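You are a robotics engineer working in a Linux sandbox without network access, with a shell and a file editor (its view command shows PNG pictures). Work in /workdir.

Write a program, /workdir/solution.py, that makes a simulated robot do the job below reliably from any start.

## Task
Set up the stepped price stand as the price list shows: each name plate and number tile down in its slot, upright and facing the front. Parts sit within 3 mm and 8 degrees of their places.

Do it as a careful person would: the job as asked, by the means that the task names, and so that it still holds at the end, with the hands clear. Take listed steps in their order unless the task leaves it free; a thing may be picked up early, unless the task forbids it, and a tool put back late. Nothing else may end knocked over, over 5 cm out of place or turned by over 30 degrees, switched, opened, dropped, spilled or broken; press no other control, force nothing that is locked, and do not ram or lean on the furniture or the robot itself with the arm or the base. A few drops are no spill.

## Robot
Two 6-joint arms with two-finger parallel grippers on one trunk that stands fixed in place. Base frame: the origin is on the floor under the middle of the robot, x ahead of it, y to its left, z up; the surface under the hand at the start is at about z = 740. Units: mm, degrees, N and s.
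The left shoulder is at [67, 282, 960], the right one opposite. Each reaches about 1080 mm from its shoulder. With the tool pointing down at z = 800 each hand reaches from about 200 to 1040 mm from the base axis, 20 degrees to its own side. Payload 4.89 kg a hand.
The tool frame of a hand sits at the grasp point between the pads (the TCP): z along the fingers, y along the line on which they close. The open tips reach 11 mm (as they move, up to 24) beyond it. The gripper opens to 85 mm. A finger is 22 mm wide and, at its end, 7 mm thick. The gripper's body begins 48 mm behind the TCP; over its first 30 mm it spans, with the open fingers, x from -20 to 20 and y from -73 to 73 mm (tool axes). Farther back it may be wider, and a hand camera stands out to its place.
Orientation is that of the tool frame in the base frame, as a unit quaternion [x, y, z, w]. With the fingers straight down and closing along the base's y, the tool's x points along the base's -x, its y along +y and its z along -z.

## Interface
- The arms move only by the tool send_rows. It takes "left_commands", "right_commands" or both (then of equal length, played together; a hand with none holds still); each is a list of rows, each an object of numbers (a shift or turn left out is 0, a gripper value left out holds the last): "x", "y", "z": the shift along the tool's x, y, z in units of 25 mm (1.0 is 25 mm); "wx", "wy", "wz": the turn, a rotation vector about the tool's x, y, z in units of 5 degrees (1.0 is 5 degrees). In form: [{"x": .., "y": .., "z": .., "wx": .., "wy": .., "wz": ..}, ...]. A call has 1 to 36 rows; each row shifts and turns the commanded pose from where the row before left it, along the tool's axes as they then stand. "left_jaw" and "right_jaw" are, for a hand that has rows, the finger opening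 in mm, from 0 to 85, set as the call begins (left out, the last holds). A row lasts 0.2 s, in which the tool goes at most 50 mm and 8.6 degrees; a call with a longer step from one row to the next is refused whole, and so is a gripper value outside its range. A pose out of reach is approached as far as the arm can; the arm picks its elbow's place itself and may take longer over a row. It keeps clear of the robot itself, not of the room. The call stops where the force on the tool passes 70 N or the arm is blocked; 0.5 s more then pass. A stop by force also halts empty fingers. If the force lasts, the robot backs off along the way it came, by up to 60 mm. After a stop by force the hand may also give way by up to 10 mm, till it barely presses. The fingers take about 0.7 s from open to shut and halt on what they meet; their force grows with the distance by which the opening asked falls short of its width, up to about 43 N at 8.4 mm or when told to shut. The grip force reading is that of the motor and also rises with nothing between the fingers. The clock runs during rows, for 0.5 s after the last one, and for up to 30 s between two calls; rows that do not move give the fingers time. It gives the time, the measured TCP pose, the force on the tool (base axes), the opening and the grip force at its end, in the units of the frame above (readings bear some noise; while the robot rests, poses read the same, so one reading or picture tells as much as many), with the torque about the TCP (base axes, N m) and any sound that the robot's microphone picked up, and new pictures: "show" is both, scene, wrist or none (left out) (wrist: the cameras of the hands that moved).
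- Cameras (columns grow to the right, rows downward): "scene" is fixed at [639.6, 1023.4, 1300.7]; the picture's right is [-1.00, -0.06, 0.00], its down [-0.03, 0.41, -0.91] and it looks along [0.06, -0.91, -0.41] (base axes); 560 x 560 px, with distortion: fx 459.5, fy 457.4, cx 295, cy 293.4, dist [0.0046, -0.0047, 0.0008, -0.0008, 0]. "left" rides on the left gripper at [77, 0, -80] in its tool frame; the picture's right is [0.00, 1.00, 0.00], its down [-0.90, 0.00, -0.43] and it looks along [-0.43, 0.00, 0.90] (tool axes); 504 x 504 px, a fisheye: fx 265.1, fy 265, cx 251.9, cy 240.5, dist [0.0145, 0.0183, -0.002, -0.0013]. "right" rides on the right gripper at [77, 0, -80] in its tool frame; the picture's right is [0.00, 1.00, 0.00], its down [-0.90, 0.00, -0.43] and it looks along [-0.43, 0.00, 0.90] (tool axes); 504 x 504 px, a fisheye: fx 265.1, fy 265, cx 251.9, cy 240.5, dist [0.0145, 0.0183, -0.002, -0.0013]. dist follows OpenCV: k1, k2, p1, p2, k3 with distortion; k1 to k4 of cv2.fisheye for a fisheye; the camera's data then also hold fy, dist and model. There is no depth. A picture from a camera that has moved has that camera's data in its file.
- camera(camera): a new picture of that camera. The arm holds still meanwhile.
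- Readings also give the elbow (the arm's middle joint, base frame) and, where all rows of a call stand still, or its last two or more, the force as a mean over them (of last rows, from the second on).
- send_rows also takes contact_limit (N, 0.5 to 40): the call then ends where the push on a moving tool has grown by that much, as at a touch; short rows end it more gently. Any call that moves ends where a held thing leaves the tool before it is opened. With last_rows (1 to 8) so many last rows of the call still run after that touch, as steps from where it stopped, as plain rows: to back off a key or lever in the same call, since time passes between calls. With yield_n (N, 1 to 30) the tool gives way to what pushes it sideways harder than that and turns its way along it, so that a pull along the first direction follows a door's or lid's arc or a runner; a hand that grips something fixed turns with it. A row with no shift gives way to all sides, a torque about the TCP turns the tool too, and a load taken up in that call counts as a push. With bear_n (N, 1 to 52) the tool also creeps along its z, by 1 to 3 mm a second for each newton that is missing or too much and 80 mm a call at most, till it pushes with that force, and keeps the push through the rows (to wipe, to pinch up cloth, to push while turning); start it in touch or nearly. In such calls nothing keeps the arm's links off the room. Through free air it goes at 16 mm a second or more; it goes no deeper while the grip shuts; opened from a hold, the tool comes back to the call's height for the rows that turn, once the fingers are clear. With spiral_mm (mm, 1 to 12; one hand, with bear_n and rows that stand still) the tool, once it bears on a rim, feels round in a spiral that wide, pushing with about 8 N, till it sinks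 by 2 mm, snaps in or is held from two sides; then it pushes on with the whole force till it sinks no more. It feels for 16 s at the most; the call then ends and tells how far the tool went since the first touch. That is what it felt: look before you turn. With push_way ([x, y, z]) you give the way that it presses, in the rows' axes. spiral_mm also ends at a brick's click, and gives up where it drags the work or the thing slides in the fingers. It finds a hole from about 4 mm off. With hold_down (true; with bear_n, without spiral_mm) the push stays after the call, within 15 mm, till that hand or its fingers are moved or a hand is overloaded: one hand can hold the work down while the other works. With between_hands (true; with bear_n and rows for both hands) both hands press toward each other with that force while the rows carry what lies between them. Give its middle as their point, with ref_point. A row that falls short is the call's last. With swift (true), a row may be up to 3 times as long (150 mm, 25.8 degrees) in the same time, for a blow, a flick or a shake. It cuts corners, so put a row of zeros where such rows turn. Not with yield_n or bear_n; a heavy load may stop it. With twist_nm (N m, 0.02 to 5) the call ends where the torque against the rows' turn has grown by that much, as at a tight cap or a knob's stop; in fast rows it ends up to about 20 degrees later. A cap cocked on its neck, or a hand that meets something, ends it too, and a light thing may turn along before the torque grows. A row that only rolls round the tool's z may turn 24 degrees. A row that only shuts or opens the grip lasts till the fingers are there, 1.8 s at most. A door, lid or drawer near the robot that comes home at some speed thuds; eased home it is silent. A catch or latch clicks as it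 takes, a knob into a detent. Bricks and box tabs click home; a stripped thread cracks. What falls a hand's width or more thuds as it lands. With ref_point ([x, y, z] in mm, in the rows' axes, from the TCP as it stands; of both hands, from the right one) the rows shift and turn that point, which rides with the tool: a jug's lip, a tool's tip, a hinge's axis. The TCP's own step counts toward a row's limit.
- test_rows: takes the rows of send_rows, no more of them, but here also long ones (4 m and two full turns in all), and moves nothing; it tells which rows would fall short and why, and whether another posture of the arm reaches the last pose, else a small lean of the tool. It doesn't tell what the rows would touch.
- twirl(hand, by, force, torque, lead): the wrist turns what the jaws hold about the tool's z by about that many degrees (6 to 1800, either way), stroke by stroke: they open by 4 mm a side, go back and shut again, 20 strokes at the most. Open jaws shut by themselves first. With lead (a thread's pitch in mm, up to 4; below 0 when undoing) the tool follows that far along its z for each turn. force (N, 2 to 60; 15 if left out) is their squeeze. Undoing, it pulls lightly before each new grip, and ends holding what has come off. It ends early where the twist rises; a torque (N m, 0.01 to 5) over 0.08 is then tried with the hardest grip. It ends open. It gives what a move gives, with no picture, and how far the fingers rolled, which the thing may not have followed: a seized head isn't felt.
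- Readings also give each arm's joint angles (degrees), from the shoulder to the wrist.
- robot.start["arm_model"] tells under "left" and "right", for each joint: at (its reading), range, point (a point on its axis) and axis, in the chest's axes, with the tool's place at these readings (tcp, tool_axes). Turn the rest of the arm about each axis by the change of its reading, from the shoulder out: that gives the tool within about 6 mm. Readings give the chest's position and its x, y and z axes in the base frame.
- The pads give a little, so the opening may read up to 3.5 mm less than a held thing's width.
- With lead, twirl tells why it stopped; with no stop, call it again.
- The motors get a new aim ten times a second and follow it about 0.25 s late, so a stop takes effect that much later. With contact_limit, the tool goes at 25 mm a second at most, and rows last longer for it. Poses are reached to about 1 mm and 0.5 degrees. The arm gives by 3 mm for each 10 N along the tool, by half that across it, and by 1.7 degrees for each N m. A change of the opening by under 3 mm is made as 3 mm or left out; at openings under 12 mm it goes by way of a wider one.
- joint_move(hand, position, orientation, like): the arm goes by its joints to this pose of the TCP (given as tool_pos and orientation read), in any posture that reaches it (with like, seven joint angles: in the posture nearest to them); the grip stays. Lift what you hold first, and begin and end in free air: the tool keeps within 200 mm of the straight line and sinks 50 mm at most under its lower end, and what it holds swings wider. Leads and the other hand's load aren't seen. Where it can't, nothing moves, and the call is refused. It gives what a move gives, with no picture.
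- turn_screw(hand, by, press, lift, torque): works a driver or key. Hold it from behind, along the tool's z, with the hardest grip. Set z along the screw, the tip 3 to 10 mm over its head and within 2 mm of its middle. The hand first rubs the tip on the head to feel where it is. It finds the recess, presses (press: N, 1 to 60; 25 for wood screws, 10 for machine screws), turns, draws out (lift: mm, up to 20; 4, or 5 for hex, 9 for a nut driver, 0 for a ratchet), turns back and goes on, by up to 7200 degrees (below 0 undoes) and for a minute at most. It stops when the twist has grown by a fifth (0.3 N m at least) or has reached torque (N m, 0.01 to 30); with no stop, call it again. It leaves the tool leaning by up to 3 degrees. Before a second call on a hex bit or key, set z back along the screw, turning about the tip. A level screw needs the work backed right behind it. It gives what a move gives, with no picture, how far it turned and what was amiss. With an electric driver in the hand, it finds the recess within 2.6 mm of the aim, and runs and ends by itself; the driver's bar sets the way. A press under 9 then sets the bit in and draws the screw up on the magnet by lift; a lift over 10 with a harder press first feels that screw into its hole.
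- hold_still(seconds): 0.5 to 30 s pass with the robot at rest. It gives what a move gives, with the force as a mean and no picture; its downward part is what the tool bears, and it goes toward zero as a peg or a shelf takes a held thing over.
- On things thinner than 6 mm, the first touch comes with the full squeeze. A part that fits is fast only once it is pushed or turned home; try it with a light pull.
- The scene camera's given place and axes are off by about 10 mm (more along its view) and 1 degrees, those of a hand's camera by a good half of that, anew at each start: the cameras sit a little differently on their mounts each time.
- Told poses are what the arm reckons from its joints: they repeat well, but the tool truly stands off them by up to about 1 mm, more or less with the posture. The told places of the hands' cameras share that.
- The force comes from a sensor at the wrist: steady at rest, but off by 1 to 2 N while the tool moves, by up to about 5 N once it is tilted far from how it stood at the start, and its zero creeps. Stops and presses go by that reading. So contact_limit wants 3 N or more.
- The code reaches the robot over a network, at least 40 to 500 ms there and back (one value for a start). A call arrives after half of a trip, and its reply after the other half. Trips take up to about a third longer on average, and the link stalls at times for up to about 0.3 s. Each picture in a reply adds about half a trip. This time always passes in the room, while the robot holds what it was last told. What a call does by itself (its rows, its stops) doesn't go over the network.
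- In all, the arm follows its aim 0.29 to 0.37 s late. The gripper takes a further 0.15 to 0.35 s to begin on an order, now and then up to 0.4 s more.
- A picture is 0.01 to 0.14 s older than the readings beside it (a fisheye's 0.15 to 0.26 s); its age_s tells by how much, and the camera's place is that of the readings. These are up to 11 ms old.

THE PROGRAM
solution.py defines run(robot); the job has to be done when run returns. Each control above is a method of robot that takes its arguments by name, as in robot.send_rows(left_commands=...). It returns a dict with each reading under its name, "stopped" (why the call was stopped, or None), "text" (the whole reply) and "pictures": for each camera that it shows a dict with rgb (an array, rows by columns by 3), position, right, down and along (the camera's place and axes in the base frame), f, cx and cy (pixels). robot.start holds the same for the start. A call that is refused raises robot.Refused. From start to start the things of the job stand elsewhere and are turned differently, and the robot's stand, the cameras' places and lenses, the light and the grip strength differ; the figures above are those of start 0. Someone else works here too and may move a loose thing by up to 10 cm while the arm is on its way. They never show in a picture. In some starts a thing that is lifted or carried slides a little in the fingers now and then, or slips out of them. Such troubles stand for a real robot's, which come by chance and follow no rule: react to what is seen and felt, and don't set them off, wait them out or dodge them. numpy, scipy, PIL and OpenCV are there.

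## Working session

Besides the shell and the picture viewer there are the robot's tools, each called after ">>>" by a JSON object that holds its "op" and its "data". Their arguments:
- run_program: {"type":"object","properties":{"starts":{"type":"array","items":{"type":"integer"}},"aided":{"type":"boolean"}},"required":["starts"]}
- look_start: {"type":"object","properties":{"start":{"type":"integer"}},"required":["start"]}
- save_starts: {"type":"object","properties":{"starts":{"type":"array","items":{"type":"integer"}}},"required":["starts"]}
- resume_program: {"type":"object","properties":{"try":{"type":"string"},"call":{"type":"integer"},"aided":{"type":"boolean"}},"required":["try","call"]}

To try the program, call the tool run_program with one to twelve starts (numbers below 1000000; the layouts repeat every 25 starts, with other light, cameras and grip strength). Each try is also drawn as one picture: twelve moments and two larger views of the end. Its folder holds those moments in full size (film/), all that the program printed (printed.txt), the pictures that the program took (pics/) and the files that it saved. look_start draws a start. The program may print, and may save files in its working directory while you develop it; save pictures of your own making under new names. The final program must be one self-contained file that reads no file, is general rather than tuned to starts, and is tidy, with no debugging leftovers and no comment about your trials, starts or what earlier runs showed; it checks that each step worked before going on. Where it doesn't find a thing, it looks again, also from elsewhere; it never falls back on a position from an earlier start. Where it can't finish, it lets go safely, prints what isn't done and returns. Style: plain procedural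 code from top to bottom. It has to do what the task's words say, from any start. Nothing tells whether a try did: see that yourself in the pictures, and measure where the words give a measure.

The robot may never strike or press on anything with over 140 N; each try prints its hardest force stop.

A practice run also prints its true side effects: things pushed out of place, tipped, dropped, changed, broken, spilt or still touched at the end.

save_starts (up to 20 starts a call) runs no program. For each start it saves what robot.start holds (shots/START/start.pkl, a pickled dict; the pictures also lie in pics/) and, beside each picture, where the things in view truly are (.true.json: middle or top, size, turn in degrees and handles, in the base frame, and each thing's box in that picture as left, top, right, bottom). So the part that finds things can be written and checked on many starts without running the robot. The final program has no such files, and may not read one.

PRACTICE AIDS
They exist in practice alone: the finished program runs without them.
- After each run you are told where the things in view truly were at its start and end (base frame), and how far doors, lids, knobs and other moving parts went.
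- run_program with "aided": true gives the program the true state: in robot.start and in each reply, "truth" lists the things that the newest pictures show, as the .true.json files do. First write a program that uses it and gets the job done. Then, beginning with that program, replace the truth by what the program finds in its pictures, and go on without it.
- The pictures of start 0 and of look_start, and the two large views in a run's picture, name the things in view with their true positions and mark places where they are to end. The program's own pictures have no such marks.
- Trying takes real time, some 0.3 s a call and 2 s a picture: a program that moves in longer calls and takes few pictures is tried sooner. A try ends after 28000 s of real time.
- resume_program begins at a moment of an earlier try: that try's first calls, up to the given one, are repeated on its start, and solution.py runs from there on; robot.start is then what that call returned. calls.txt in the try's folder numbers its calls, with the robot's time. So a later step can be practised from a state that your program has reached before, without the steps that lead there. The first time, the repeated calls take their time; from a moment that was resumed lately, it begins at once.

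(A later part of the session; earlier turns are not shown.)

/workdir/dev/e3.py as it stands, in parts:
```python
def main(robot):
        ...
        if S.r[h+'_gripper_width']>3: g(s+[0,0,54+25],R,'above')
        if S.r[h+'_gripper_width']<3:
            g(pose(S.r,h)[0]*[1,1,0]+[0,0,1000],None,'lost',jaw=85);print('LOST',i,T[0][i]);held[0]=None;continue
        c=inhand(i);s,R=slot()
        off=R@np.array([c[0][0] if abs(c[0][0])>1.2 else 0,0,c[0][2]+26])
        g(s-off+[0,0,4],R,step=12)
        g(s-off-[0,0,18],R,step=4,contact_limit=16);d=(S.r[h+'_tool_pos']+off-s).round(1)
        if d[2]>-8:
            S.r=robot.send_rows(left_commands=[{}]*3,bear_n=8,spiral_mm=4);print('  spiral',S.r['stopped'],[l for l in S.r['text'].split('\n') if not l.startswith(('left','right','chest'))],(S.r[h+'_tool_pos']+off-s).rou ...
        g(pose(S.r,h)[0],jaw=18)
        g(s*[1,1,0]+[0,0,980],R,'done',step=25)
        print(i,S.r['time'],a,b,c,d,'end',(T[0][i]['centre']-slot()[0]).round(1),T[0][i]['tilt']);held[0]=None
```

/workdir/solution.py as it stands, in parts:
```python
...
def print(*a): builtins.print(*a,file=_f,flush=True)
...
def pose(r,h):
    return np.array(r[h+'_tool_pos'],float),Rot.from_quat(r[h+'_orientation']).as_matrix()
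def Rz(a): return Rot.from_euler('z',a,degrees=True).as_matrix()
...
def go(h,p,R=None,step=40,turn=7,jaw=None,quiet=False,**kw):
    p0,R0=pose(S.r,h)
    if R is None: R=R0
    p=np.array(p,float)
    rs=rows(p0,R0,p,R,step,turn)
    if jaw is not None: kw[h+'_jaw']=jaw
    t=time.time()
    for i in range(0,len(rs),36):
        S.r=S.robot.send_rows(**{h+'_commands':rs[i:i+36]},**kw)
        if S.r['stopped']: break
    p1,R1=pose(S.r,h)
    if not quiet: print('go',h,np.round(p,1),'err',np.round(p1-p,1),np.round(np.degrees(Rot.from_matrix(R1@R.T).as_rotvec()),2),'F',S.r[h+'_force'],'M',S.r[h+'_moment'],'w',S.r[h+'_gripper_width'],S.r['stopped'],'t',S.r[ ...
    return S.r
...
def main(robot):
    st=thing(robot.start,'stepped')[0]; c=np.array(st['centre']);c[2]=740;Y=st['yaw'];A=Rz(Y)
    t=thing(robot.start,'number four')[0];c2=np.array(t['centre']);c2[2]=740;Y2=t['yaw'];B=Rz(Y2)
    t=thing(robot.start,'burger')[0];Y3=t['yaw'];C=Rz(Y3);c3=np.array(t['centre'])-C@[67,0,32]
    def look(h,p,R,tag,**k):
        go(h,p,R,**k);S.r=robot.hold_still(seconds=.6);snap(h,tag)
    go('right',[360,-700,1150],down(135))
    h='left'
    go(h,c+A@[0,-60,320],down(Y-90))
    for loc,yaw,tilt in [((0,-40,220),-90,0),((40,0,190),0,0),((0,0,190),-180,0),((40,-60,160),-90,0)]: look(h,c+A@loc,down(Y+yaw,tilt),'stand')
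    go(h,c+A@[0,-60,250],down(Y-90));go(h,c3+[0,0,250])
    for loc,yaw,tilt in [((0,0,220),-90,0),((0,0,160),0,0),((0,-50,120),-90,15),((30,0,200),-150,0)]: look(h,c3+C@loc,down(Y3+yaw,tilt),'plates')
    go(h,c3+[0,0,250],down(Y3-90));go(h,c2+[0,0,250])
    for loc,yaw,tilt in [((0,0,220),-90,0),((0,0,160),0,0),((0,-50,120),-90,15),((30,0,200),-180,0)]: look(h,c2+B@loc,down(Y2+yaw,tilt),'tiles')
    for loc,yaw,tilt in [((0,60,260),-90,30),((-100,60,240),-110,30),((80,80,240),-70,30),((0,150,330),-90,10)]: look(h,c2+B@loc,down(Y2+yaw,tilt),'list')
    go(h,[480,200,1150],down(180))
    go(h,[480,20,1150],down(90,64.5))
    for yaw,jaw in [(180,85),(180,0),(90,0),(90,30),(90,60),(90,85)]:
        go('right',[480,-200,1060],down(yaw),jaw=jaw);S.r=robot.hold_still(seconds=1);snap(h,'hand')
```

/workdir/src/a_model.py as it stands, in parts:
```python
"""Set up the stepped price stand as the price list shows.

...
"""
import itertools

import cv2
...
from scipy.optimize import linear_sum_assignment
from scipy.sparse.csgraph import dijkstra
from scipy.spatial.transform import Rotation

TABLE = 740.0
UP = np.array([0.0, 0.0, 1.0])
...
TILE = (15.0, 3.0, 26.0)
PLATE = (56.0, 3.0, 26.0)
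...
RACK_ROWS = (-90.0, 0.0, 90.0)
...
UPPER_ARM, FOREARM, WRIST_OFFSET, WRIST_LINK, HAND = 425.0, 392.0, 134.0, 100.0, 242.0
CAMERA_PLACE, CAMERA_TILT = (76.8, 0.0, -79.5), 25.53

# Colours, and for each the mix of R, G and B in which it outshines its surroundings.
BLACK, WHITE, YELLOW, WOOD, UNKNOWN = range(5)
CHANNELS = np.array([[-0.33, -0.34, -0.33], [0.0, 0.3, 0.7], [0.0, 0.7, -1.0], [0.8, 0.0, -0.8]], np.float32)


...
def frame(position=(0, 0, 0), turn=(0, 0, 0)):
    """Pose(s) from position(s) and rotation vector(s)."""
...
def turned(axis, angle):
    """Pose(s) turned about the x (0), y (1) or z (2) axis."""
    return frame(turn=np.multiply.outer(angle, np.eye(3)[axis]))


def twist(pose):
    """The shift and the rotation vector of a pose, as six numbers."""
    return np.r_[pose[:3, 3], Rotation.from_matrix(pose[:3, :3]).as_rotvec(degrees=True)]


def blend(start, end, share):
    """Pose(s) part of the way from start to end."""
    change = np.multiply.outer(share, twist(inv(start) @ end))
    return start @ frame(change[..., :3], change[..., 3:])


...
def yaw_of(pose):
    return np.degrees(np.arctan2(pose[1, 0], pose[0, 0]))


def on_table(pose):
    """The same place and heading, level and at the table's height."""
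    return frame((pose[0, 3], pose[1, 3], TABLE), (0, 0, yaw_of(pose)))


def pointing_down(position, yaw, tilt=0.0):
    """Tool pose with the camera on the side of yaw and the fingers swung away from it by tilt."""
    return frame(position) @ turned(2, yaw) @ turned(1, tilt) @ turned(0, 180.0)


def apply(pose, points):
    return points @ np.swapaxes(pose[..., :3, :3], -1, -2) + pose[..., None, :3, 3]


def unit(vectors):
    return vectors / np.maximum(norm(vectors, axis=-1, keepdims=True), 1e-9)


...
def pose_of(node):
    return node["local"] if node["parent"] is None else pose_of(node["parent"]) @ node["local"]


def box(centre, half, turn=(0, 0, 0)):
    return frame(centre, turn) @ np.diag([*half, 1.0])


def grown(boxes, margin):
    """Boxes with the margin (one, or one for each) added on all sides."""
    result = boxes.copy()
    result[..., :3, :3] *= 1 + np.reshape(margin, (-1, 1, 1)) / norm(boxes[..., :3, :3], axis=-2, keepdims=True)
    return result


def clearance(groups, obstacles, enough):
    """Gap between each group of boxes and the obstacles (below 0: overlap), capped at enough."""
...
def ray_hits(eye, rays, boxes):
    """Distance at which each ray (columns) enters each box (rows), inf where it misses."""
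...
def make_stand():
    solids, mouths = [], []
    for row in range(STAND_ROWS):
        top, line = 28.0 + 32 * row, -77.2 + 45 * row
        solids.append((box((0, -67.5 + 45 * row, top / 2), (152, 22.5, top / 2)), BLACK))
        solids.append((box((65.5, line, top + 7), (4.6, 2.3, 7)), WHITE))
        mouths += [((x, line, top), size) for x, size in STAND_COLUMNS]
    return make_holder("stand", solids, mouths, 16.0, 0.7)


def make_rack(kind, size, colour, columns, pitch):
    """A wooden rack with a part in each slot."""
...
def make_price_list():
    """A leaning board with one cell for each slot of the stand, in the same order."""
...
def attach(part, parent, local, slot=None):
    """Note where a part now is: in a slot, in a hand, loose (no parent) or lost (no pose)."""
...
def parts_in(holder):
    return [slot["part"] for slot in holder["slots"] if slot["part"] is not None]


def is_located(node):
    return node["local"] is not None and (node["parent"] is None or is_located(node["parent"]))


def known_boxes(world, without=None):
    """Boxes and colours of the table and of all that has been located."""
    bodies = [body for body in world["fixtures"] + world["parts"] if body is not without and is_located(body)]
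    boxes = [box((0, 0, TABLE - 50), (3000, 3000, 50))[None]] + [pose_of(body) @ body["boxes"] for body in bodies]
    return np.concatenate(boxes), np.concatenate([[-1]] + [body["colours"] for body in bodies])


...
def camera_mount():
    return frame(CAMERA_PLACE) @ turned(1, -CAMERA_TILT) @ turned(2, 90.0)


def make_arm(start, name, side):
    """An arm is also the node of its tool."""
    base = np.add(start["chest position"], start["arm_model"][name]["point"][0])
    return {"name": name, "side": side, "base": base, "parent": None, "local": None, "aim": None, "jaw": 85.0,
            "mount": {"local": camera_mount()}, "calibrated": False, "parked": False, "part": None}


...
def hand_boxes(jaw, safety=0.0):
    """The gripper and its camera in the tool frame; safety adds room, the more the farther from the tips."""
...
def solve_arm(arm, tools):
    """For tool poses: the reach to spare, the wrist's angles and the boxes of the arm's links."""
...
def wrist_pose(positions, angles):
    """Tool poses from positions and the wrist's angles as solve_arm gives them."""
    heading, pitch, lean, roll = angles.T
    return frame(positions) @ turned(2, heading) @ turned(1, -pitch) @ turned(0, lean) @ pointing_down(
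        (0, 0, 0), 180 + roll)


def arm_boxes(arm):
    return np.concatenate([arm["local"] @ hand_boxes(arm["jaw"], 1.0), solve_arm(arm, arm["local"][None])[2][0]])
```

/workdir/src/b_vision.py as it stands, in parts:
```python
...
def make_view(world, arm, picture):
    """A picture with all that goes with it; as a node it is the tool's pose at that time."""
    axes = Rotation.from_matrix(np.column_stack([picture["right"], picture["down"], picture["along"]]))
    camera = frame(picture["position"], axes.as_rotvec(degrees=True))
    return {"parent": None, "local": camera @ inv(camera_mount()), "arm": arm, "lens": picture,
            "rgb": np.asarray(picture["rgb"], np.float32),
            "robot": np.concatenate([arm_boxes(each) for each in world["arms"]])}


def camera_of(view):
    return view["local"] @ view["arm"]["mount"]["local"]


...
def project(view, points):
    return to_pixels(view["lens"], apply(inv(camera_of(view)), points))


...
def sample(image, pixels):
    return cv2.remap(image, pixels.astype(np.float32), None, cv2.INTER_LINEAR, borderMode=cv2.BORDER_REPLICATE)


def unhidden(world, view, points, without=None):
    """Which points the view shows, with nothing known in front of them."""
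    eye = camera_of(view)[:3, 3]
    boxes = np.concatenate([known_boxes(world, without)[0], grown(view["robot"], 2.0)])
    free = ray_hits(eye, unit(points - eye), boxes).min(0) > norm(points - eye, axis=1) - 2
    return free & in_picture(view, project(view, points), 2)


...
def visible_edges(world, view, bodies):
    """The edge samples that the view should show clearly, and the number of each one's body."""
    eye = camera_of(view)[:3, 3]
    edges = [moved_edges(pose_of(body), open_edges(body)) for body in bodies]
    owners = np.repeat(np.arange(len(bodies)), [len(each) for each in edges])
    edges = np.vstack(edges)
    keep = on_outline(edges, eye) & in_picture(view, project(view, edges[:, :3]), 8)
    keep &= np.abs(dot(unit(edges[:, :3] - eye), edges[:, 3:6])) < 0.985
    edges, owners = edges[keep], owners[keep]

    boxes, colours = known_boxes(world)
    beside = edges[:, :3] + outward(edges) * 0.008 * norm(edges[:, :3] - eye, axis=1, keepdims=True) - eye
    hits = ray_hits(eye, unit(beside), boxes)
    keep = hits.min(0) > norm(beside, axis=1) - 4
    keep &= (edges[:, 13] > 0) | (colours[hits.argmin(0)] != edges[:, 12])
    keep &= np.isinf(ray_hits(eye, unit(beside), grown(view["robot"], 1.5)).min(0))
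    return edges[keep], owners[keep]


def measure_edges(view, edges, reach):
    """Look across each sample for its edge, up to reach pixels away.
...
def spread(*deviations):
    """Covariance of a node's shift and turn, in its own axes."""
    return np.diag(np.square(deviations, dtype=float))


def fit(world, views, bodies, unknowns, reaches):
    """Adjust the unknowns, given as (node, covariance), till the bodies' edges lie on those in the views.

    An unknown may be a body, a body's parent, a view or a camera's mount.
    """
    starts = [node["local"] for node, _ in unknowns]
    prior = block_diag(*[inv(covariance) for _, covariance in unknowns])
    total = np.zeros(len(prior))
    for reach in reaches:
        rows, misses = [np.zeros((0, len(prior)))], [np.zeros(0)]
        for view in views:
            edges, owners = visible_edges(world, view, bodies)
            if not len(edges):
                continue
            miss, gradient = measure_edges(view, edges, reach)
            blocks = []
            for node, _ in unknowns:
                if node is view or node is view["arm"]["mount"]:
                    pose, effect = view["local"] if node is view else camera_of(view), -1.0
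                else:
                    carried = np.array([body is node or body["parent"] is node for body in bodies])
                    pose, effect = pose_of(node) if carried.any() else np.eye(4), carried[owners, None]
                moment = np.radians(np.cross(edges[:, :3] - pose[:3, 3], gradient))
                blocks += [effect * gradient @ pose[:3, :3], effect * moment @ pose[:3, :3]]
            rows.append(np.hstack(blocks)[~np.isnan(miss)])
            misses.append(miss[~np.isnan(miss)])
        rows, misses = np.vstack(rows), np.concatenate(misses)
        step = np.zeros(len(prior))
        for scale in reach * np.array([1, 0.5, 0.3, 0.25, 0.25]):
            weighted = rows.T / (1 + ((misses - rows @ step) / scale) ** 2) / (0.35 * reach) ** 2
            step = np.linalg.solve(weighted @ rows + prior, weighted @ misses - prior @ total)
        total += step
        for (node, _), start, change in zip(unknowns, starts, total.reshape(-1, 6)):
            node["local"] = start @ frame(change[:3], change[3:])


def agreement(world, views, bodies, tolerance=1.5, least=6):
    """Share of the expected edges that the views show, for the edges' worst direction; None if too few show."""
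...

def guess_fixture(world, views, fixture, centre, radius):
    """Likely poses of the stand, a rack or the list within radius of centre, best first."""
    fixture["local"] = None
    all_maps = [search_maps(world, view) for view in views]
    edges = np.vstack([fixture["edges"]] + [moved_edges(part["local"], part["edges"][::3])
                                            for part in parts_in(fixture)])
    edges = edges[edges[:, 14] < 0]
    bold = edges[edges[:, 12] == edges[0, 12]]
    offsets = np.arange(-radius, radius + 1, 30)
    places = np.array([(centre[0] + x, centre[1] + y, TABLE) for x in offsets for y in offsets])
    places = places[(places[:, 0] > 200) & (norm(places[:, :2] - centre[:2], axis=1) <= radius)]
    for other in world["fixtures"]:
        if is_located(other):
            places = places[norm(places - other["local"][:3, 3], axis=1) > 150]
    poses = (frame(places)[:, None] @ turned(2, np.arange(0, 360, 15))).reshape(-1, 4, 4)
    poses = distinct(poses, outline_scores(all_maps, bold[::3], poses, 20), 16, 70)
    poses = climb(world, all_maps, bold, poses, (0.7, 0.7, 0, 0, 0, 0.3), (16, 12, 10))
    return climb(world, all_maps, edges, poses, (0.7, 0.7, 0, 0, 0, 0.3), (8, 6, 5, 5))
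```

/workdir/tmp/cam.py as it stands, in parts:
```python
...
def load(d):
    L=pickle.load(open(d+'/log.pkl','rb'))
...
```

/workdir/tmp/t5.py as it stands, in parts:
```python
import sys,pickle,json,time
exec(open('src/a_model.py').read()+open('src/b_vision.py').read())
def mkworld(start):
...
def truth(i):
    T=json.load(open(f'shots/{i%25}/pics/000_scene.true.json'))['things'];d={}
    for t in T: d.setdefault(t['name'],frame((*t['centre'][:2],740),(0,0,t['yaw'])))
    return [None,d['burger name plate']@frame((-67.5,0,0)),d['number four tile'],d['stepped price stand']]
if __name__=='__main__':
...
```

```bash
cd /workdir; python3 - <<'E'
import re
a=open('src/a_model.py').read()
a=a.replace("(4.6, 2.3, 7)","(4, 2, 7)").replace("import itertools\n","import heapq\nimport itertools\n").replace("from scipy.sparse.csgraph import dijkstra\n","")
a=a.replace('''    return {"name": name, "side": side, "base": base, "parent": None, "local": None, "aim": None, "jaw": 85.0,
            "mount": {"local": camera_mount()}, "calibrated": False, "parked": False, "part": None}''',
'''    return {"name": name, "side": side, "base": base, "parent": None, "local": None, "aim": None, "jaw": OPEN,
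            "mount": {"local": camera_mount()}, "calibrated": False, "part": None, "parked": False,
            "park": pointing_down(base + (290, side * 435, 240), 180 + side * 45)}''')
a=a.replace('''def arm_boxes(arm):
    return np.concatenate([arm["local"] @ hand_boxes(arm["jaw"], 1.0), solve_arm(arm, arm["local"][None])[2][0]])
''','''def arm_boxes(arm, tool):
    return np.concatenate([tool @ hand_boxes(arm["jaw"], 1.0), solve_arm(arm, tool[None])[2][0]])

''')
a=a.replace('''CAMERA_PLACE, CAMERA_TILT = (76.8, 0.0, -79.5), 25.53
''','''CAMERA_PLACE, CAMERA_TILT = (76.8, 0.0, -79.5), 25.53
OPEN = 85.0         # widest opening of the fingers
SLACK = 10.0        # opening beyond a part's width before a grip
HOVER = 62.0        # way from the last look to the grip or the seat
SPARE_REACH = 8.0   # kept short of the arm's full stretch
''')
open('src/a_model.py','w').write(a)
b=open('src/b_vision.py').read()
b=b.replace('''    return {"parent": None, "local": camera @ inv(camera_mount()), "arm": arm, "lens": picture,
            "rgb": np.asarray(picture["rgb"], np.float32),
            "robot": np.concatenate([arm_boxes(each) for each in world["arms"]])}''',
'''    tool = camera @ inv(camera_mount())
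    return {"parent": None, "local": tool, "told": tool, "arm": arm, "lens": picture,
            "rgb": np.asarray(picture["rgb"], np.float32),
            "robot": np.concatenate([arm_boxes(each, each["local"]) for each in world["arms"]])}''')
b=b.replace('''    boxes, colours = known_boxes(world)
    beside =''','''    boxes, colours = known_boxes(world)
    boxes, colours = np.concatenate([boxes, view["robot"]]), np.r_[colours, [BLACK] * len(view["robot"])]
    beside =''').replace('''    keep &= np.isinf(ray_hits(eye, unit(beside), grown(view["robot"], 1.5)).min(0))
''','')
b=b.replace('''given as (node, covariance), till the bodies' edges lie on those in the views.

    An unknown may be a body, a body's parent, a view or a camera's mount.
    """
    starts = [node["local"] for node, _ in unknowns]
    prior = block_diag(*[inv(covariance) for _, covariance in unknowns])
    total = np.zeros(len(prior))
''','''till the bodies' edges lie on those in the views.

    An unknown is (node, expected pose, covariance); its node is a body, a body's parent, a view or a mount.
    """
    prior = block_diag(*[inv(covariance) for _, _, covariance in unknowns])
    total = np.concatenate([twist(inv(expected) @ node["local"]) for node, expected, _ in unknowns])
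''').replace("Adjust the unknowns, till","Adjust the unknowns till").replace("            for node, _ in unknowns:","            for node, _, _ in unknowns:")
b=b.replace('''        for (node, _), start, change in zip(unknowns, starts, total.reshape(-1, 6)):
            node["local"] = start @ frame(change[:3], change[3:])''','''        for (node, expected, _), change in zip(unknowns, total.reshape(-1, 6)):
            node["local"] = expected @ frame(change[:3], change[3:])''')
b=b.replace('''def fit(world''','''def standing(fixture, shift):
    """A fixture as an unknown: level on the table, about that far from where it is thought to be."""
    return fixture, on_table(fixture["local"]), spread(shift, shift, 1, 0.2, 0.2, shift / 3)


def wobbling(view, shift):
    """A view as an unknown: about that far from the tool's pose as the robot told it."""
    return view, view["told"], spread(*[shift] * 3, *[shift / 6] * 3)


def fit(world''')
b=b.replace('''def guess_fixture(world, views, fixture, centre, radius):''','''def guess_fixture(world, views, fixture, centre, radius, headings):''').replace("turned(2, np.arange(0, 360, 15))","turned(2, headings)")
open('src/b_vision.py','w').write(b)
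E
cat > src/c_motion.py <<'E'
# ---------------------------------------------------------------- moving

def note_readings(world, reply):
    for arm in world["arms"]:
        name = arm["name"]
        turn = Rotation.from_quat(reply[name + "_orientation"]).as_rotvec(degrees=True)
        arm.update(local=frame(reply[name + "_tool_pos"], turn), jaw=np.clip(reply[name + "_gripper_width"], 0, OPEN))
        if arm["part"] is not None and arm["jaw"] < 2.5:
            give_up_for_lost(arm["part"])
            arm["part"] = None


def give_up_for_lost(part):
    part["last_seen"] = pose_of(part)[:3, 3]
    attach(part, None, None)


def line(start, end, step):
    """Poses after start up to end, at most step mm apart."""
    change = twist(inv(start) @ end)
    count = int(max(norm(change[:3]) / step, norm(change[3:]) / 7)) + 1
    return blend(start, end, np.arange(1, count + 1) / count)


def send(world, arm, poses, jaw=None, **options):
    """Take the tool through the poses, one row for each, till the robot stops. Gives the last reply."""
    if jaw is not None:
        options[arm["name"] + "_jaw"] = float(jaw)
    for first in range(0, len(poses), 36):
        rows = []
        for pose in poses[first:first + 36]:
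            change = twist(inv(arm["aim"]) @ pose) / (25, 25, 25, 5, 5, 5)
            rows.append(dict(zip(("x", "y", "z", "wx", "wy", "wz"), change.round(5).tolist())))
            arm["aim"] = pose
        reply = world["robot"].send_rows(**{arm["name"] + "_commands": rows}, **options)
        note_readings(world, reply)
        strayed = norm(twist(inv(arm["aim"]) @ arm["local"])) > 6
        arm["aim"] = blend(arm["aim"], arm["local"], 1.0 if reply["stopped"] or strayed or "bear_n" in options else 0.2)
        if reply["stopped"]:
            break
    return reply


def take_view(world, arm):
    """A picture from where the hand is, once it has settled."""
    reply = send(world, arm, [arm["aim"]] * 2, show="wrist")
    return make_view(world, arm, reply["pictures"][arm["name"]])


def fences(world):
    """Walls that keep the hands from going far beyond the things, into the unseen room."""
    located = [fixture for fixture in world["fixtures"] if is_located(fixture)]
    if len(located) < len(world["fixtures"]):
        return []
    points = np.vstack([apply(fixture["local"], fixture["edges"][:, :3]) for fixture in located])
    shoulders = np.array([arm["base"] for arm in world["arms"]])
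    walls = []
    for side in on_table(world["racks"][0]["local"]) @ turned(2, [0, 90, 180, 270]):
        limit = apply(inv(side), points)[:, 0].max() + 110
        if apply(inv(side), shoulders)[:, 0].max() + 600 < limit:
            walls.append(side @ box((limit + 200, 0, 0), (200, 2000, 2000)))
    return walls


def obstacles_for(world, arm, without=None):
    boxes, colours = known_boxes(world, without)
    other = next(each for each in world["arms"] if each is not arm)
    trunk = box((0, 0, 520), (120, 160, 520))
    return np.concatenate([grown(boxes, np.where(colours == UNKNOWN, 10, 0)), [trunk, *fences(world)],
                           grown(arm_boxes(other, other["park"]), 20)])


def free_poses(arm, tools, shape, obstacles, margin, reach=SPARE_REACH):
    """Which tool poses are in reach, with the links and the shape (boxes in the tool frame) clear of obstacles."""
    if not len(tools):
        return np.zeros(0, bool)
    spare, _, links = solve_arm(arm, tools)
    free = spare > reach
    free[free] = clearance(links[free, 1:], obstacles, 10) >= 10
    free[free] = clearance(tools[free, None] @ shape, obstacles, margin) >= margin
    return free


def lifted_to(arm, pose, height):
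    """The pose raised to that height, and drawn toward the shoulder as far as the reach asks."""
    inward = unit((arm["base"] - pose[:3, 3]) * (1, 1, 0))
    poses = frame(np.outer(np.arange(0, 200, 10), inward) + UP * max(0.0, height - pose[2, 3])) @ pose
    return poses[np.argmax(solve_arm(arm, poses)[0] > SPARE_REACH / 2)]


def find_route(world, arm, goal):
    """The lowest way to the goal that rises, crosses clear of everything and sinks; None if there is none."""
    start, part = arm["aim"], arm["part"]
    obstacles = obstacles_for(world, arm, part)
    hand = hand_boxes(arm["jaw"], 1.0)
    loaded = hand if part is None else np.concatenate([hand, part["local"] @ grown(part["boxes"], 12)])
    for height in np.arange(max(start[2, 3], goal[2, 3]), TABLE + 650, 20):
        ends = np.array([lifted_to(arm, pose, height) for pose in (start, goal)])
        places, angles = ends[:, :3, 3], solve_arm(arm, ends)[1]
        count = int(max(norm(places[1] - places[0]) / 35, np.abs(angles[1] - angles[0]).sum() / 8)) + 1
        share = np.arange(1, count + 1)[:, None] / count
        crossing = wrist_pose(*(each[0] + share * (each[1] - each[0]) for each in (places, angles)))
        rise, sink = line(start, ends[0], 25), line(ends[1], goal, 25)
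        if (free_poses(arm, crossing[:-1], loaded, obstacles, 20, 0).all()
                and free_poses(arm, np.concatenate([rise, sink]), hand, obstacles, 0, 0).all()):
            return np.concatenate([rise, crossing, sink])
    return None


def travel(world, arm, goal):
    """Move the hand to the goal, with the other arm parked. Gives False if it doesn't get there."""
    for other in world["arms"]:
        if other is not arm:
            park(world, other)
    route = find_route(world, arm, goal)
    if route is None:
        return False
    arm["parked"] = False
    return not send(world, arm, route)["stopped"]


def park(world, arm):
    if not arm["parked"]:
        route = find_route(world, arm, arm["park"])
        if route is None or send(world, arm, route)["stopped"]:
            raise RuntimeError(f"the {arm['name']} arm can't get out of the way")
        arm["parked"] = True


def look_at(world, points, offset, arms=None, roll=None, lowest=TABLE):
    """A view of the points from as near to their middle plus offset as a hand gets.

    roll asks for an angle of the wrist's last joint, lowest for a least height of the tool.
    """
    random, count = world["random"], 20000
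    strays = random.normal(size=(count, 3)) * random.uniform(0, 0.7, (count, 1)) ** 2
    leans = random.normal(size=(count, 3)) * (20, 20, 0)
    tools = frame(turn=leans) @ pointing_down((0, 0, 0), random.uniform(-180, 180, count))
    tools[:, :3, 3] = points.mean(0) + offset + strays * norm(offset) - tools[:, :3, :3] @ CAMERA_PLACE
    rays = unit(apply(inv(tools @ camera_mount()), points[::len(points) // 24 + 1]))
    missed = (rays[..., 2] < 0.66) | (rays[..., 1] > 0.07)
    costs = 250 * norm(strays, axis=1) + 0.4 * norm(leans, axis=1) + 200 * missed.mean(1) - 60 * rays[..., 2].mean(1)
    choices = []
    for arm in arms or world["arms"]:
        spare, angles, _ = solve_arm(arm, np.concatenate([tools, [arm["aim"]]]))
        turning = 0.06 * np.abs(angles[:-1, 3] - angles[-1, 3]) if roll is None else np.abs(angles[:-1, 3] - roll)
        total = np.where((spare[:-1] > SPARE_REACH) & (tools[:, 2, 3] > lowest), costs + turning, np.inf)
        best = np.argsort(total)[:400]
        best = best[free_poses(arm, tools[best], hand_boxes(OPEN, 1.0), obstacles_for(world, arm), 40)]
        choices += [(total[index] + 80 * arm["parked"], tools[index], arm) for index in best[:4]]
    for cost, tool, arm in sorted(choices, key=lambda choice: choice[0]):
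        if np.isfinite(cost) and travel(world, arm, tool):
            if arm["jaw"] < OPEN - 5:
                send(world, arm, [arm["aim"]], jaw=OPEN)
            return take_view(world, arm)
    raise RuntimeError("no hand gets to a place to look from")


E
cat > src/d_survey.py <<'E'
# ---------------------------------------------------------------- finding the things

def outline_points(body):
    return apply(pose_of(body), body["edges"][:, :3])


def confidence(world, views, fixture, tolerance=1.5):
    """How well the views bear out a fixture and the parts in it; 0 if they don't show it."""
    groups = [[fixture]] + ([parts_in(fixture)] if len(parts_in(fixture)) > 2 else [])
    shares = [agreement(world, views, bodies, tolerance, 20) for bodies in groups]
    return min((share for share in shares if share is not None), default=0.0)


def locate(world, views, fixture, centre, radius, headings):
    """Seek a fixture in the views, and try the likeliest places with a look from a safe height."""
    tried = []
    for guess in guess_fixture(world, views, fixture, centre, radius, headings):
        if len(tried) == 3 or any(norm(guess[:3, 3] - place) < 120 for place in tried):
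            continue
        tried.append(guess[:3, 3])
        offset = 420 * UP - 120 * unit(guess[:3, 3] * (1, 1, 0))
        view = look_at(world, apply(guess, fixture["edges"][:, :3]), offset, lowest=TABLE + 330)
        views.append(view)
        results = []
        for pose in guess_fixture(world, [view], fixture, guess[:3, 3], 120, headings)[:6]:
            fixture["local"], view["local"] = pose, view["told"]
            fit(world, [view], [fixture] + parts_in(fixture),
                [standing(fixture, 30), wobbling(view, 0.6 if view["arm"]["calibrated"] else 4)], (9, 7, 5, 4, 3, 2, 2))
            results.append((confidence(world, [view], fixture), on_table(fixture["local"]), view["local"]))
        score, fixture["local"], view["local"] = max(results, key=lambda result: result[0])
        if score > 0.6:
            return True
        fixture["local"], view["local"] = None, view["told"]
    return False


def find_fixtures(world):
    """Look over the table, from more and more places, till the list, the racks and the stand are found."""
    views = [make_view(world, arm, world["robot"].start["pictures"][arm["name"]]) for arm in world["arms"]]
    for tilt, arm in itertools.product((15, 30, 0), world["arms"]):
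        for outward_shift in (-280, 270):
            place = arm["base"] + (550, arm["side"] * outward_shift, 240)
            if travel(world, arm, pointing_down(place, 180, tilt)):
                views.append(take_view(world, arm))
        for fixture in world["fixtures"]:
            if not is_located(fixture):
                locate(world, views, fixture, np.array([500, 0]), 1000, np.arange(0, 360, 15))
        if all(is_located(fixture) for fixture in world["fixtures"]):
            return
    missing = [fixture["name"] for fixture in world["fixtures"] if not is_located(fixture)]
    raise RuntimeError("can't find the " + " and the ".join(missing))


def find_again(world, holder):
    """Find the stand or a rack that is no longer where it was."""
    before, holder["local"] = holder["local"], None
    views = []
    for roll in (None, -90, 90):
        views.append(look_at(world, apply(before, holder["edges"][:, :3]), 450 * UP, roll=roll, lowest=TABLE + 330))
        if locate(world, views, holder, before[:3, 3], 180, yaw_of(before) + np.arange(-45, 46, 15)):
            return
    raise RuntimeError(f"can't find the {holder['name']} again")


def calibrate(world, arm):
    """Find how the hand's camera sits on its mount, from views of the nearest holders with the wrist turned round."""
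    holders = sorted(world["holders"], key=lambda holder: abs(norm(holder["local"][:2, 3] - arm["base"][:2]) - 550))
    for _ in range(2):
        views = [look_at(world, outline_points(holders[number]), 290 * UP, [arm], roll)
                 for number, roll in ((0, -140), (0, -50), (1, -10), (0, 50), (0, 140))]
        unknowns = [standing(fixture, 10) for fixture in world["fixtures"]] + [wobbling(view, 0.6) for view in views]
        unknowns.append((arm["mount"], camera_mount(), spread(5, 5, 5, 0.6, 0.6, 0.6)))
        bodies = [body for body in world["fixtures"] + world["parts"] if is_located(body)]
        fit(world, views, bodies, unknowns, (12, 10, 8, 6, 5, 4, 3, 2, 1.5, 1.5))
        if confidence(world, views, holders[0]) > 0.65:
            arm["calibrated"] = True
            return
        for holder in holders:
            find_again(world, holder)
    raise RuntimeError(f"the {arm['name']} camera's views don't agree with each other")


# ---------------------------------------------------------------- reading

def flat_picture(world, views, pose, half, body):
    """The green channel of a rectangle (x right, y up) at 1 px a mm, from the view that shows it largest, or None."""
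    x, y = np.meshgrid(np.arange(2 - half[0], half[0] - 1.9), np.arange(half[1] - 2, 1.9 - half[1], -1))
    points = apply(pose, np.stack([x, y, 0 * x], axis=-1))
    picture, largest = None, 0.0
    for view in views:
        sight = camera_of(view)[:3, 3] - pose[:3, 3]
        size = (sight @ pose[:3, 2] - 0.25 * norm(sight)) / norm(sight) ** 3
        if size > largest and unhidden(world, view, points[::3, ::3].reshape(-1, 3), body).mean() > 0.93:
            picture, largest = sample(view["rgb"], project(view, points))[..., 1], size
    return picture


def face_picture(world, views, part):
    """The printed upper piece of a part's front."""
    return flat_picture(world, views, pose_of(part) @ frame((0, -3, 8), (90, 0, 0)), (part["size"][0], 18), part)


def ink_in(picture):
    """How much darker than the paper around it each pixel is."""
    paper = cv2.morphologyEx(cv2.GaussianBlur(picture, (0, 0), 0.8), cv2.MORPH_CLOSE, np.ones((13, 13)))
    return np.maximum(0.88 - (picture + 1) / (paper + 1), 0)


def signature(picture):
    """The print, brought to a standard place and size, as a unit vector; zero for a blank or missing picture."""
    if picture is None or ink_in(picture).mean() < 0.015:
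        return np.zeros(20 * 80)
    ink = ink_in(picture)
    moments = cv2.moments(np.maximum(ink - 0.3 * ink.max(), 0))
    middle = np.array([moments["m10"], moments["m01"]]) / moments["m00"]
    extent = np.sqrt(np.array([moments["mu20"], moments["mu02"]]) / moments["m00"])
    grid = np.stack(np.meshgrid(np.linspace(-2, 2, 80), np.linspace(-2, 2, 20)), axis=-1)
    pattern = sample(cv2.GaussianBlur(ink, (0, 0), extent[1] / 8), middle + grid * extent).ravel()
    return unit(pattern - pattern.mean())


def slant(fixture, attempt, distance):
    """Offset for a look at a fixture's front, from another side at each attempt."""
    return (fixture["local"] @ turned(2, (0, 25, -25)[attempt % 3]))[:3, :3] @ unit(np.array([0, -1, 1.1])) * distance


def read_rack(world, rack, attempt):
    """Note the print of each part in the rack, and with it which side is the rack's front."""
    parts = parts_in(rack)
    if attempt == 0 and rack["local"][:3, 1] @ rack["local"][:3, 3] < 0:
        rack["local"] = rack["local"] @ turned(2, 180)
    for _ in range(2):
        views = [look_at(world, np.vstack([outline_points(part) for part in row]), slant(rack, attempt, 200))
                 for row in np.reshape(parts, (len(RACK_ROWS), -1))]
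        fit(world, views, [rack] + parts, [standing(rack, 5)] + [wobbling(view, 0.6) for view in views], (8, 5, 3, 2, 2))
        if confidence(world, views, rack, 2.5) < 0.5:
            find_again(world, rack)
            return
        for part in parts:
            part["ink"] = signature(face_picture(world, views, part))
        if sum(part["ink"].any() for part in parts) > len(parts) / 3:
            return
        rack["local"] = rack["local"] @ turned(2, 180)


def read_list(world, attempt):
    """The print in each filled cell of the list, as {number of the stand's slot: signature}; None if not all show."""
    sheet = world["list"]
    corners = [apply(pose, np.array([[-half[0], -half[1], 0], [half[0], half[1], 0]])) for pose, half in sheet["cells"]]
    views, pictures = [], [None] * len(corners)
    for rise in (0, 100, 200):
        unread = np.vstack([points for points, picture in zip(corners, pictures) if picture is None])
        views.append(look_at(world, unread, slant(sheet, attempt, 270) + rise * UP))
        fit(world, views, [sheet], [standing(sheet, 10)] + [wobbling(view, 1) for view in views], (9, 6, 4, 3, 2))
        if confidence(world, views, sheet, 2.5) < 0.5:
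            find_again(world, sheet)
            return None
        pictures = [flat_picture(world, views, pose, half, sheet) for pose, half in sheet["cells"]]
        if all(picture is not None for picture in pictures):
            paper = np.array([np.percentile(picture, 80) for picture in pictures])
            return {number: signature(pictures[number]) for number in np.flatnonzero(paper > 0.55 * np.median(paper))}
    return None


def read_jobs(world):
    """Which part belongs in which slot, as (part, slot): the plates first, and lower steps before higher ones."""
    slots, parts = world["stand"]["slots"], world["parts"]
    for attempt in range(4):
        for rack in reversed(world["racks"]):
            read_rack(world, rack, attempt)
        cells = read_list(world, attempt)
        if cells and all(part["ink"] is not None for part in parts):
            likeness = np.array([[ink @ part["ink"] if part["size"] == slots[number]["size"] else -1.0
                                  for part in parts] for number, ink in cells.items()])
            rows, columns = linear_sum_assignment(likeness, maximize=True)
            if np.all(likeness[rows, columns] > np.maximum(0.6, likeness.max(1) - 0.1)):
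                jobs = [(parts[column], slots[number]) for number, column in zip(cells, columns)]
                return sorted(jobs, key=lambda job: job[0]["size"] != PLATE)
    raise RuntimeError("can't match the parts with the price list")


E
cat > src/g_run.py <<'E'
def make_world(robot):
    sheet, stand = make_price_list(), make_stand()
    racks = [make_rack("tile", TILE, WHITE, 5, 53.0), make_rack("plate", PLATE, YELLOW, 2, 135.0)]
    world = {"robot": robot, "list": sheet, "stand": stand, "racks": racks, "holders": racks + [stand],
             "fixtures": [sheet] + racks + [stand], "parts": parts_in(racks[0]) + parts_in(racks[1]),
             "arms": [make_arm(robot.start, "left", 1), make_arm(robot.start, "right", -1)],
             "random": np.random.default_rng(0)}
    note_readings(world, robot.start)
    for arm in world["arms"]:
        arm["aim"] = arm["local"]
    return world


def run(robot):
    world = make_world(robot)
    find_fixtures(world)
    calibrate(world, next(arm for arm in world["arms"] if not arm["parked"]))
    jobs = read_jobs(world)
E
cat > dev/harness.py <<'E'


# ======== development harness (not part of the final program)
import pickle as _pk, time as _tm, builtins as _bi, traceback as _tb, os as _os
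np.set_printoptions(suppress=True, precision=2, linewidth=200)
_log = open('log.txt', 'w')
class _S: pass
_S.depth = 0; _S.calls = []; _S.views = 0; _S.last = None; _S.world = None; _S.hook = None
def _p(*a): _bi.print('  ' * _S.depth + ' '.join(str(x) for x in a), file=_log, flush=True)
def _sh(x):
    if isinstance(x, dict):
        if 'fixtures' in x: return ''
        if 'label' in x: return x['label']
        if 'name' in x: return x['name']
        if 'told' in x: return 'view%s' % x.get('n')
        if 'depth' in x and 'local' in x: return 'rest(%s %s)' % (x['parent']['name'], twist(x['local']).round())
        if 'width' in x and 'pose' in x: return 'grasp(%s %s)' % (x['width'], twist(x['pose']).round())
        return 'dict%d' % len(x)
    if isinstance(x, np.ndarray):
        if x.shape == (4, 4): return str(twist(x).round(1))
        return str(x.round(2)) if x.size <= 6 else 'arr%s' % (x.shape,)
    if isinstance(x, (list, tuple)): return '[' + ','.join(_sh(y) for y in x) + ']' if len(x) < 7 else 'list%d' % len(x)
    if isinstance(x, (float, np.floating)): return '%.2f' % x
    return str(x)
def _wrap(name, post=None, brief=False):
    if name not in globals(): return
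    f = globals()[name]
    def g(*a, **k):
        head = name + ' ' + ' '.join(_sh(x) for x in a) + ' ' + ' '.join('%s=%s' % (n, _sh(x)) for n, x in k.items())
        if not brief: _p('>', head)
        _S.depth += 1; t = _tm.process_time()
        try: r = f(*a, **k)
        finally: _S.depth -= 1
        _p('<', head if brief else name, '=', _sh(r), post(r, *a, **k) if post else '', 't=%.0f cpu=%.1f' % (_S.last['time'], _tm.process_time() - t))
        return r
    globals()[name] = g
class _Rec:
    def __init__(s, r): s.r = r; s.start = r.start; s.Refused = r.Refused; _S.last = r.start; _S.calls.append(('start', {}, r.start))
    def __getattr__(s, n):
        def f(**k):
            r = _S.hook(s.r, n, k) if _S.hook else getattr(s.r, n)(**k)
            _S.calls.append((n, k, r))
            if 'time' in r: _S.last = r
            if r.get('truth'): _S.truth = r['truth']
            if r.get('stopped') or r.get('heard') or 'bear_n' in k:
                h = 'left' if 'left_commands' in k else 'right'
                _p('! call', len(_S.calls) - 1, 'SPIRAL' if 'spiral_mm' in k else '', (r.get('stopped') or '')[:70], r.get('heard') or '', r[h + '_tool_pos'], r[h + '_force'], r[h + '_gripper_width'])
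            return r
        return f
def _snap(world, tag, **extra):
    w = {k: v for k, v in world.items() if k not in ('robot', 'grasps')}
    _pk.dump((w, extra), open('snap_%s.pkl' % tag, 'wb'))
def _draw(w, v, tag=''):
    z = 2
    im = cv2.resize(np.clip(v['rgb'] * 1.2, 0, 255).astype('u1'), None, fx=z, fy=z, interpolation=cv2.INTER_CUBIC)
    B = [b for b in w['fixtures'] + w['parts'] if is_located(b)]
    e = visible_edges(w, v, B)[0] if B else []
    if len(e):
        m, _ = measure_edges(v, e, 2)
        for p, k in zip(project(v, e[:, :3]), m): cv2.circle(im, tuple(int(q) for q in np.rint((p + .5) * z - .5)), 1, (0, 255, 0) if abs(k) < 1.5 else (255, 0, 255), -1)
    cv2.putText(im, '%s %s' % (v.get('n'), tag), (5, 25), 0, .8, (0, 255, 0), 2)
    cv2.imwrite('v%03d.jpg' % v.get('n', 999), im[:, :, ::-1], [cv2.IMWRITE_JPEG_QUALITY, 88])
_S.pending = []
def _flush(w, tag=''):
    for v in _S.pending: _draw(w, v, tag)
    _S.pending = []
    return ''
_tv = take_view
def take_view(world, arm):
    v = _tv(world, arm); v['n'] = len(_S.calls) - 1; _S.pending.append(v); return v
def _fx(w): return ' | '.join('%s %s' % (f['name'], twist(f['local'])[[0, 1, 2, 5]].round(1)) for f in w['fixtures'] if is_located(f))
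_NAMES = list('000112345567899') + ['CHOPP', 'QUILO', 'COXINHA', 'X-SALADA', 'MARMITEX', 'PASTEL']
_WANT = ['COXINHA', None, '7', '2', '5', 'X-SALADA', '1', '3', '8', '0', 'MARMITEX', '1', '9', '5', '0', 'QUILO', '6', '4', '9', '0']
def _jobs(r, w):
    _flush(w)
    got = [None] * 20
    for part, slot in r: got[[s is slot for s in w['stand']['slots']].index(True)] = part['label'].split('#')[0]
    return 'READ_OK' if got == _WANT else 'READ_WRONG %s' % got
def _cells(r, w, *a):
    _flush(w, 'list')
    if not r or any(p['ink'] is None for p in w['parts']): return ''
    good, margin = [], []
    for n, ink in r.items():
        s = [(ink @ p['ink'], p['label'].split('#')[0] == _WANT[n]) for p in w['parts'] if p['size'] == w['stand']['slots'][n]['size']]
        good.append(min([x for x, ok in s if ok], default=-1)); margin.append(good[-1] - max(x for x, ok in s if not ok))
    return 'LIKE min %.2f margin %.2f' % (min(good), min(margin))
def _world(r, *a):
    _S.world = r
    for i, (p, n) in enumerate(zip(r['parts'], _NAMES)): p['label'] = '%s#%d' % (n, i)
    return ''
def _true(part):
    T = [t for t in getattr(_S, 'truth', []) if sorted(t['size']) == sorted(2 * x for x in part['size'])]
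    if not T or not is_located(part): return ''
    P = pose_of(part); t = min(T, key=lambda t: norm(t['centre'] - P[:3, 3])); d = P[:3, :3].T @ (t['centre'] - P[:3, 3])
    return 'TRUE-est %s tilt %s/%.1f' % (d.round(1), t['tilt'], np.degrees(np.arccos(min(1, P[2, 2])))) if norm(d) < 28 else ''
_wrap('make_world', _world, True)
_wrap('confidence', None, True)
_wrap('look_at', lambda r, w, p, o, *a, **k: '%s stray %s lean %.0f' % (r['arm']['name'], (camera_of(r)[:3, 3] - p.mean(0) - o).round(), np.degrees(np.arccos(min(1, -r['local'][2, 2])))), True)
_wrap('locate', lambda r, w, *a: _flush(w, 'locate') + _fx(w))
_wrap('find_again')
_wrap('calibrate', lambda r, w, a: _flush(w, 'cal') + 'MOUNT %s %s' % (twist(inv(camera_mount()) @ a['mount']['local']), _fx(w)))
_wrap('read_rack', lambda r, w, *a: _flush(w, 'rack') + _fx(w))
_wrap('read_list', _cells)
_wrap('read_jobs', _jobs)
if _os.path.exists('/workdir/dev/more.py'): exec(open('/workdir/dev/more.py').read())
_run = run
def run(robot):
    if robot.start.get('truth'): _p('TRUTH', [(t['name'][:12], t['centre'], t['yaw']) for t in robot.start['truth'] if t['name'][:11] in ('stepped pri', 'number four', 'burger name')])
    try: _run(_Rec(robot))
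    except Exception: _p(_tb.format_exc()); print('EXC', _tb.format_exc()[-300:])
    finally:
        if _S.world: _flush(_S.world); _snap(_S.world, 'end')
        _pk.dump(_S.calls, open('calls.pkl', 'wb'))
E
cat > build.sh <<'E'
#!/bin/bash
cd /workdir
cat src/*.py > solution.py
[ "$1" = final ] || cat dev/harness.py >> solution.py
python3 -m py_compile solution.py && wc -l solution.py
E
chmod +x build.sh; ./build.sh; df -h /workdir | tail -1; du -sh runs
cat > tmp/t9.py <<'E'
import pickle,glob,time
exec(''.join(open(f).read() for f in sorted(glob.glob('src/*.py'))))
np.set_printoptions(suppress=True,precision=2,linewidth=160)
s=pickle.load(open('shots/0/start.pkl','rb'))
class R:
    start=s
    Refused=ValueError
    def __init__(q): q.r=dict(s)
    def send_rows(q,**k):
        h='left' if 'left_commands' in k else 'right'
        P=frame(q.r[h+'_tool_pos'],Rotation.from_quat(q.r[h+'_orientation']).as_rotvec(degrees=True))
        for r in k[h+'_commands']:
            v=np.array(list(r.values()));assert norm(v[:3])<2 and norm(v[3:])*5<8.6,v
            P=P@frame(v[:3]*25,v[3:]*5)
        q.r[h+'_tool_pos']=P[:3,3];q.r[h+'_orientation']=Rotation.from_matrix(P[:3,:3]).as_quat();q.r['stopped']=None
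        print(h,len(k[h+'_commands']),twist(P))
        return q.r
w=make_world(R())
for a in w['arms']:
    sp,an,_=solve_arm(a,np.array([a['local'],a['park']]));print(a['base'],sp,an,s[a['name']+'_joint angles'],twist(inv(a['local'])@wrist_pose(a['local'][None,:3,3],an[:1])[0]))
t=time.time();look_at(w,np.array([[950,335,760.],[1050,400,760]]),np.array([-110,-40,420.]),lowest=1070);print(time.time()-t)
E
python3 tmp/t9.py
```

```text
1093 solution.py
/dev/vda        252G  3.3G   78G   5% /
1.9G	runs
[ 60.  420.  959.9] [265.15 187.22] [[  3.14  -0.     0.    -3.03]
 [ 71.16   0.     0.   -26.16]] [-3.1, 8.5, 0.0, 95.1, 103.6, 90.0, -3.1] [ 0.  0.  0. -0. -0. -0.]
[  60.  -420.   959.9] [196.19 187.22] [[ -7.78   0.     0.     7.67]
 [-71.16  -0.     0.    26.16]] [-7.8, 14.2, 0.0, 81.2, 95.4, 90.0, -7.7] [-0.  0.  0. -0. -0.  0.]
right 23 [ 350.   -855.   1199.9    68.88  166.3     0.  ]
left 15 [ 910.18  388.44 1090.35  114.69 -134.39   16.85]
left 2 [ 910.18  388.44 1090.35  114.69 -134.39   16.85]
0.10995364189147949
```

```bash
cd /workdir; sed -i 's/base + (290, side \* 435, 240)/base + (300, side * 300, 240)/' src/a_model.py; ./build.sh; python3 - <<'E'
import cv2,numpy as np
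rows=[np.hstack([cv2.resize(cv2.imread(f'shots/{i}/pics/000_{c}.png'),(504,504)) for c in ('scene','left','right')]) for i in (4,9)]
cv2.imwrite('tmp/a.png',np.vstack(rows))
E
```

```text
1093 solution.py
```

View /workdir/tmp/a.png

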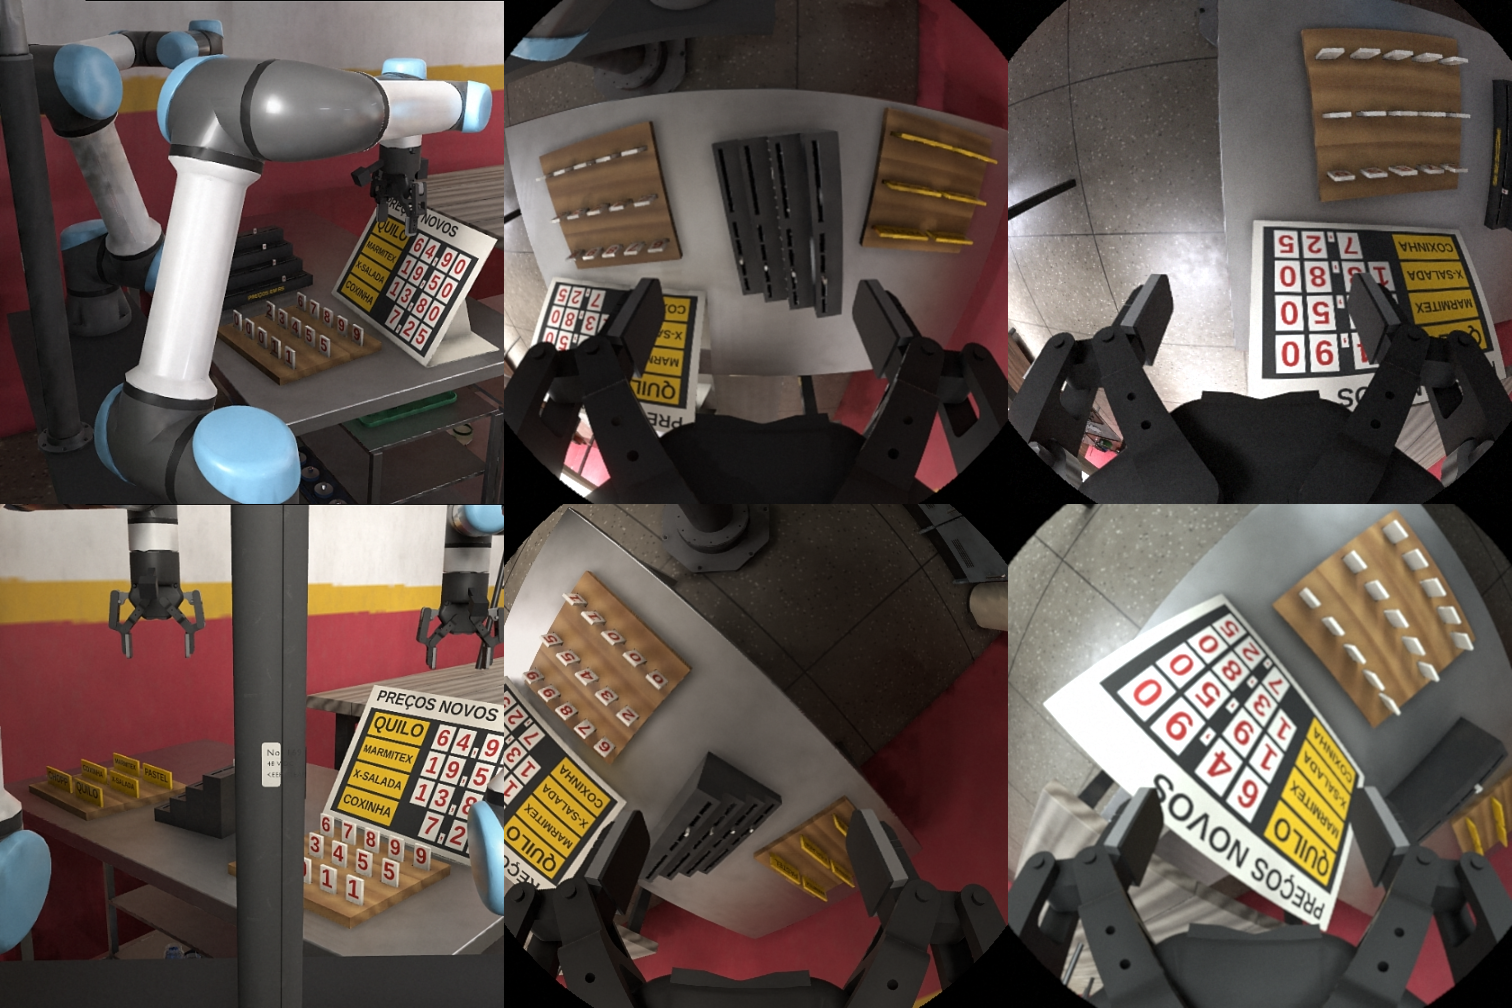

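```bash
cd /workdir; ls src dev runs; ./build.sh; grep -n "park\":" src/a_model.py
```

```text
dev:
base.py
e1.py
e2.py
e3.py
e4.py
harness.py

runs:
003_start7
004_start0
005_start0
006_start1
006_start17
006_start21
006_start24
006_start26
006_start6
007_start18
007_start21
007_start23
007_start31
007_start42
007_start46
007_start49
007_start51
007_start56
007_start67
007_start71
007_start74
008_start21

src:
a_model.py
b_vision.py
c_motion.py
d_survey.py
g_run.py
1093 solution.py
297:            "park": pointing_down(base + (300, side * 300, 240), 180 + side * 45)}
```

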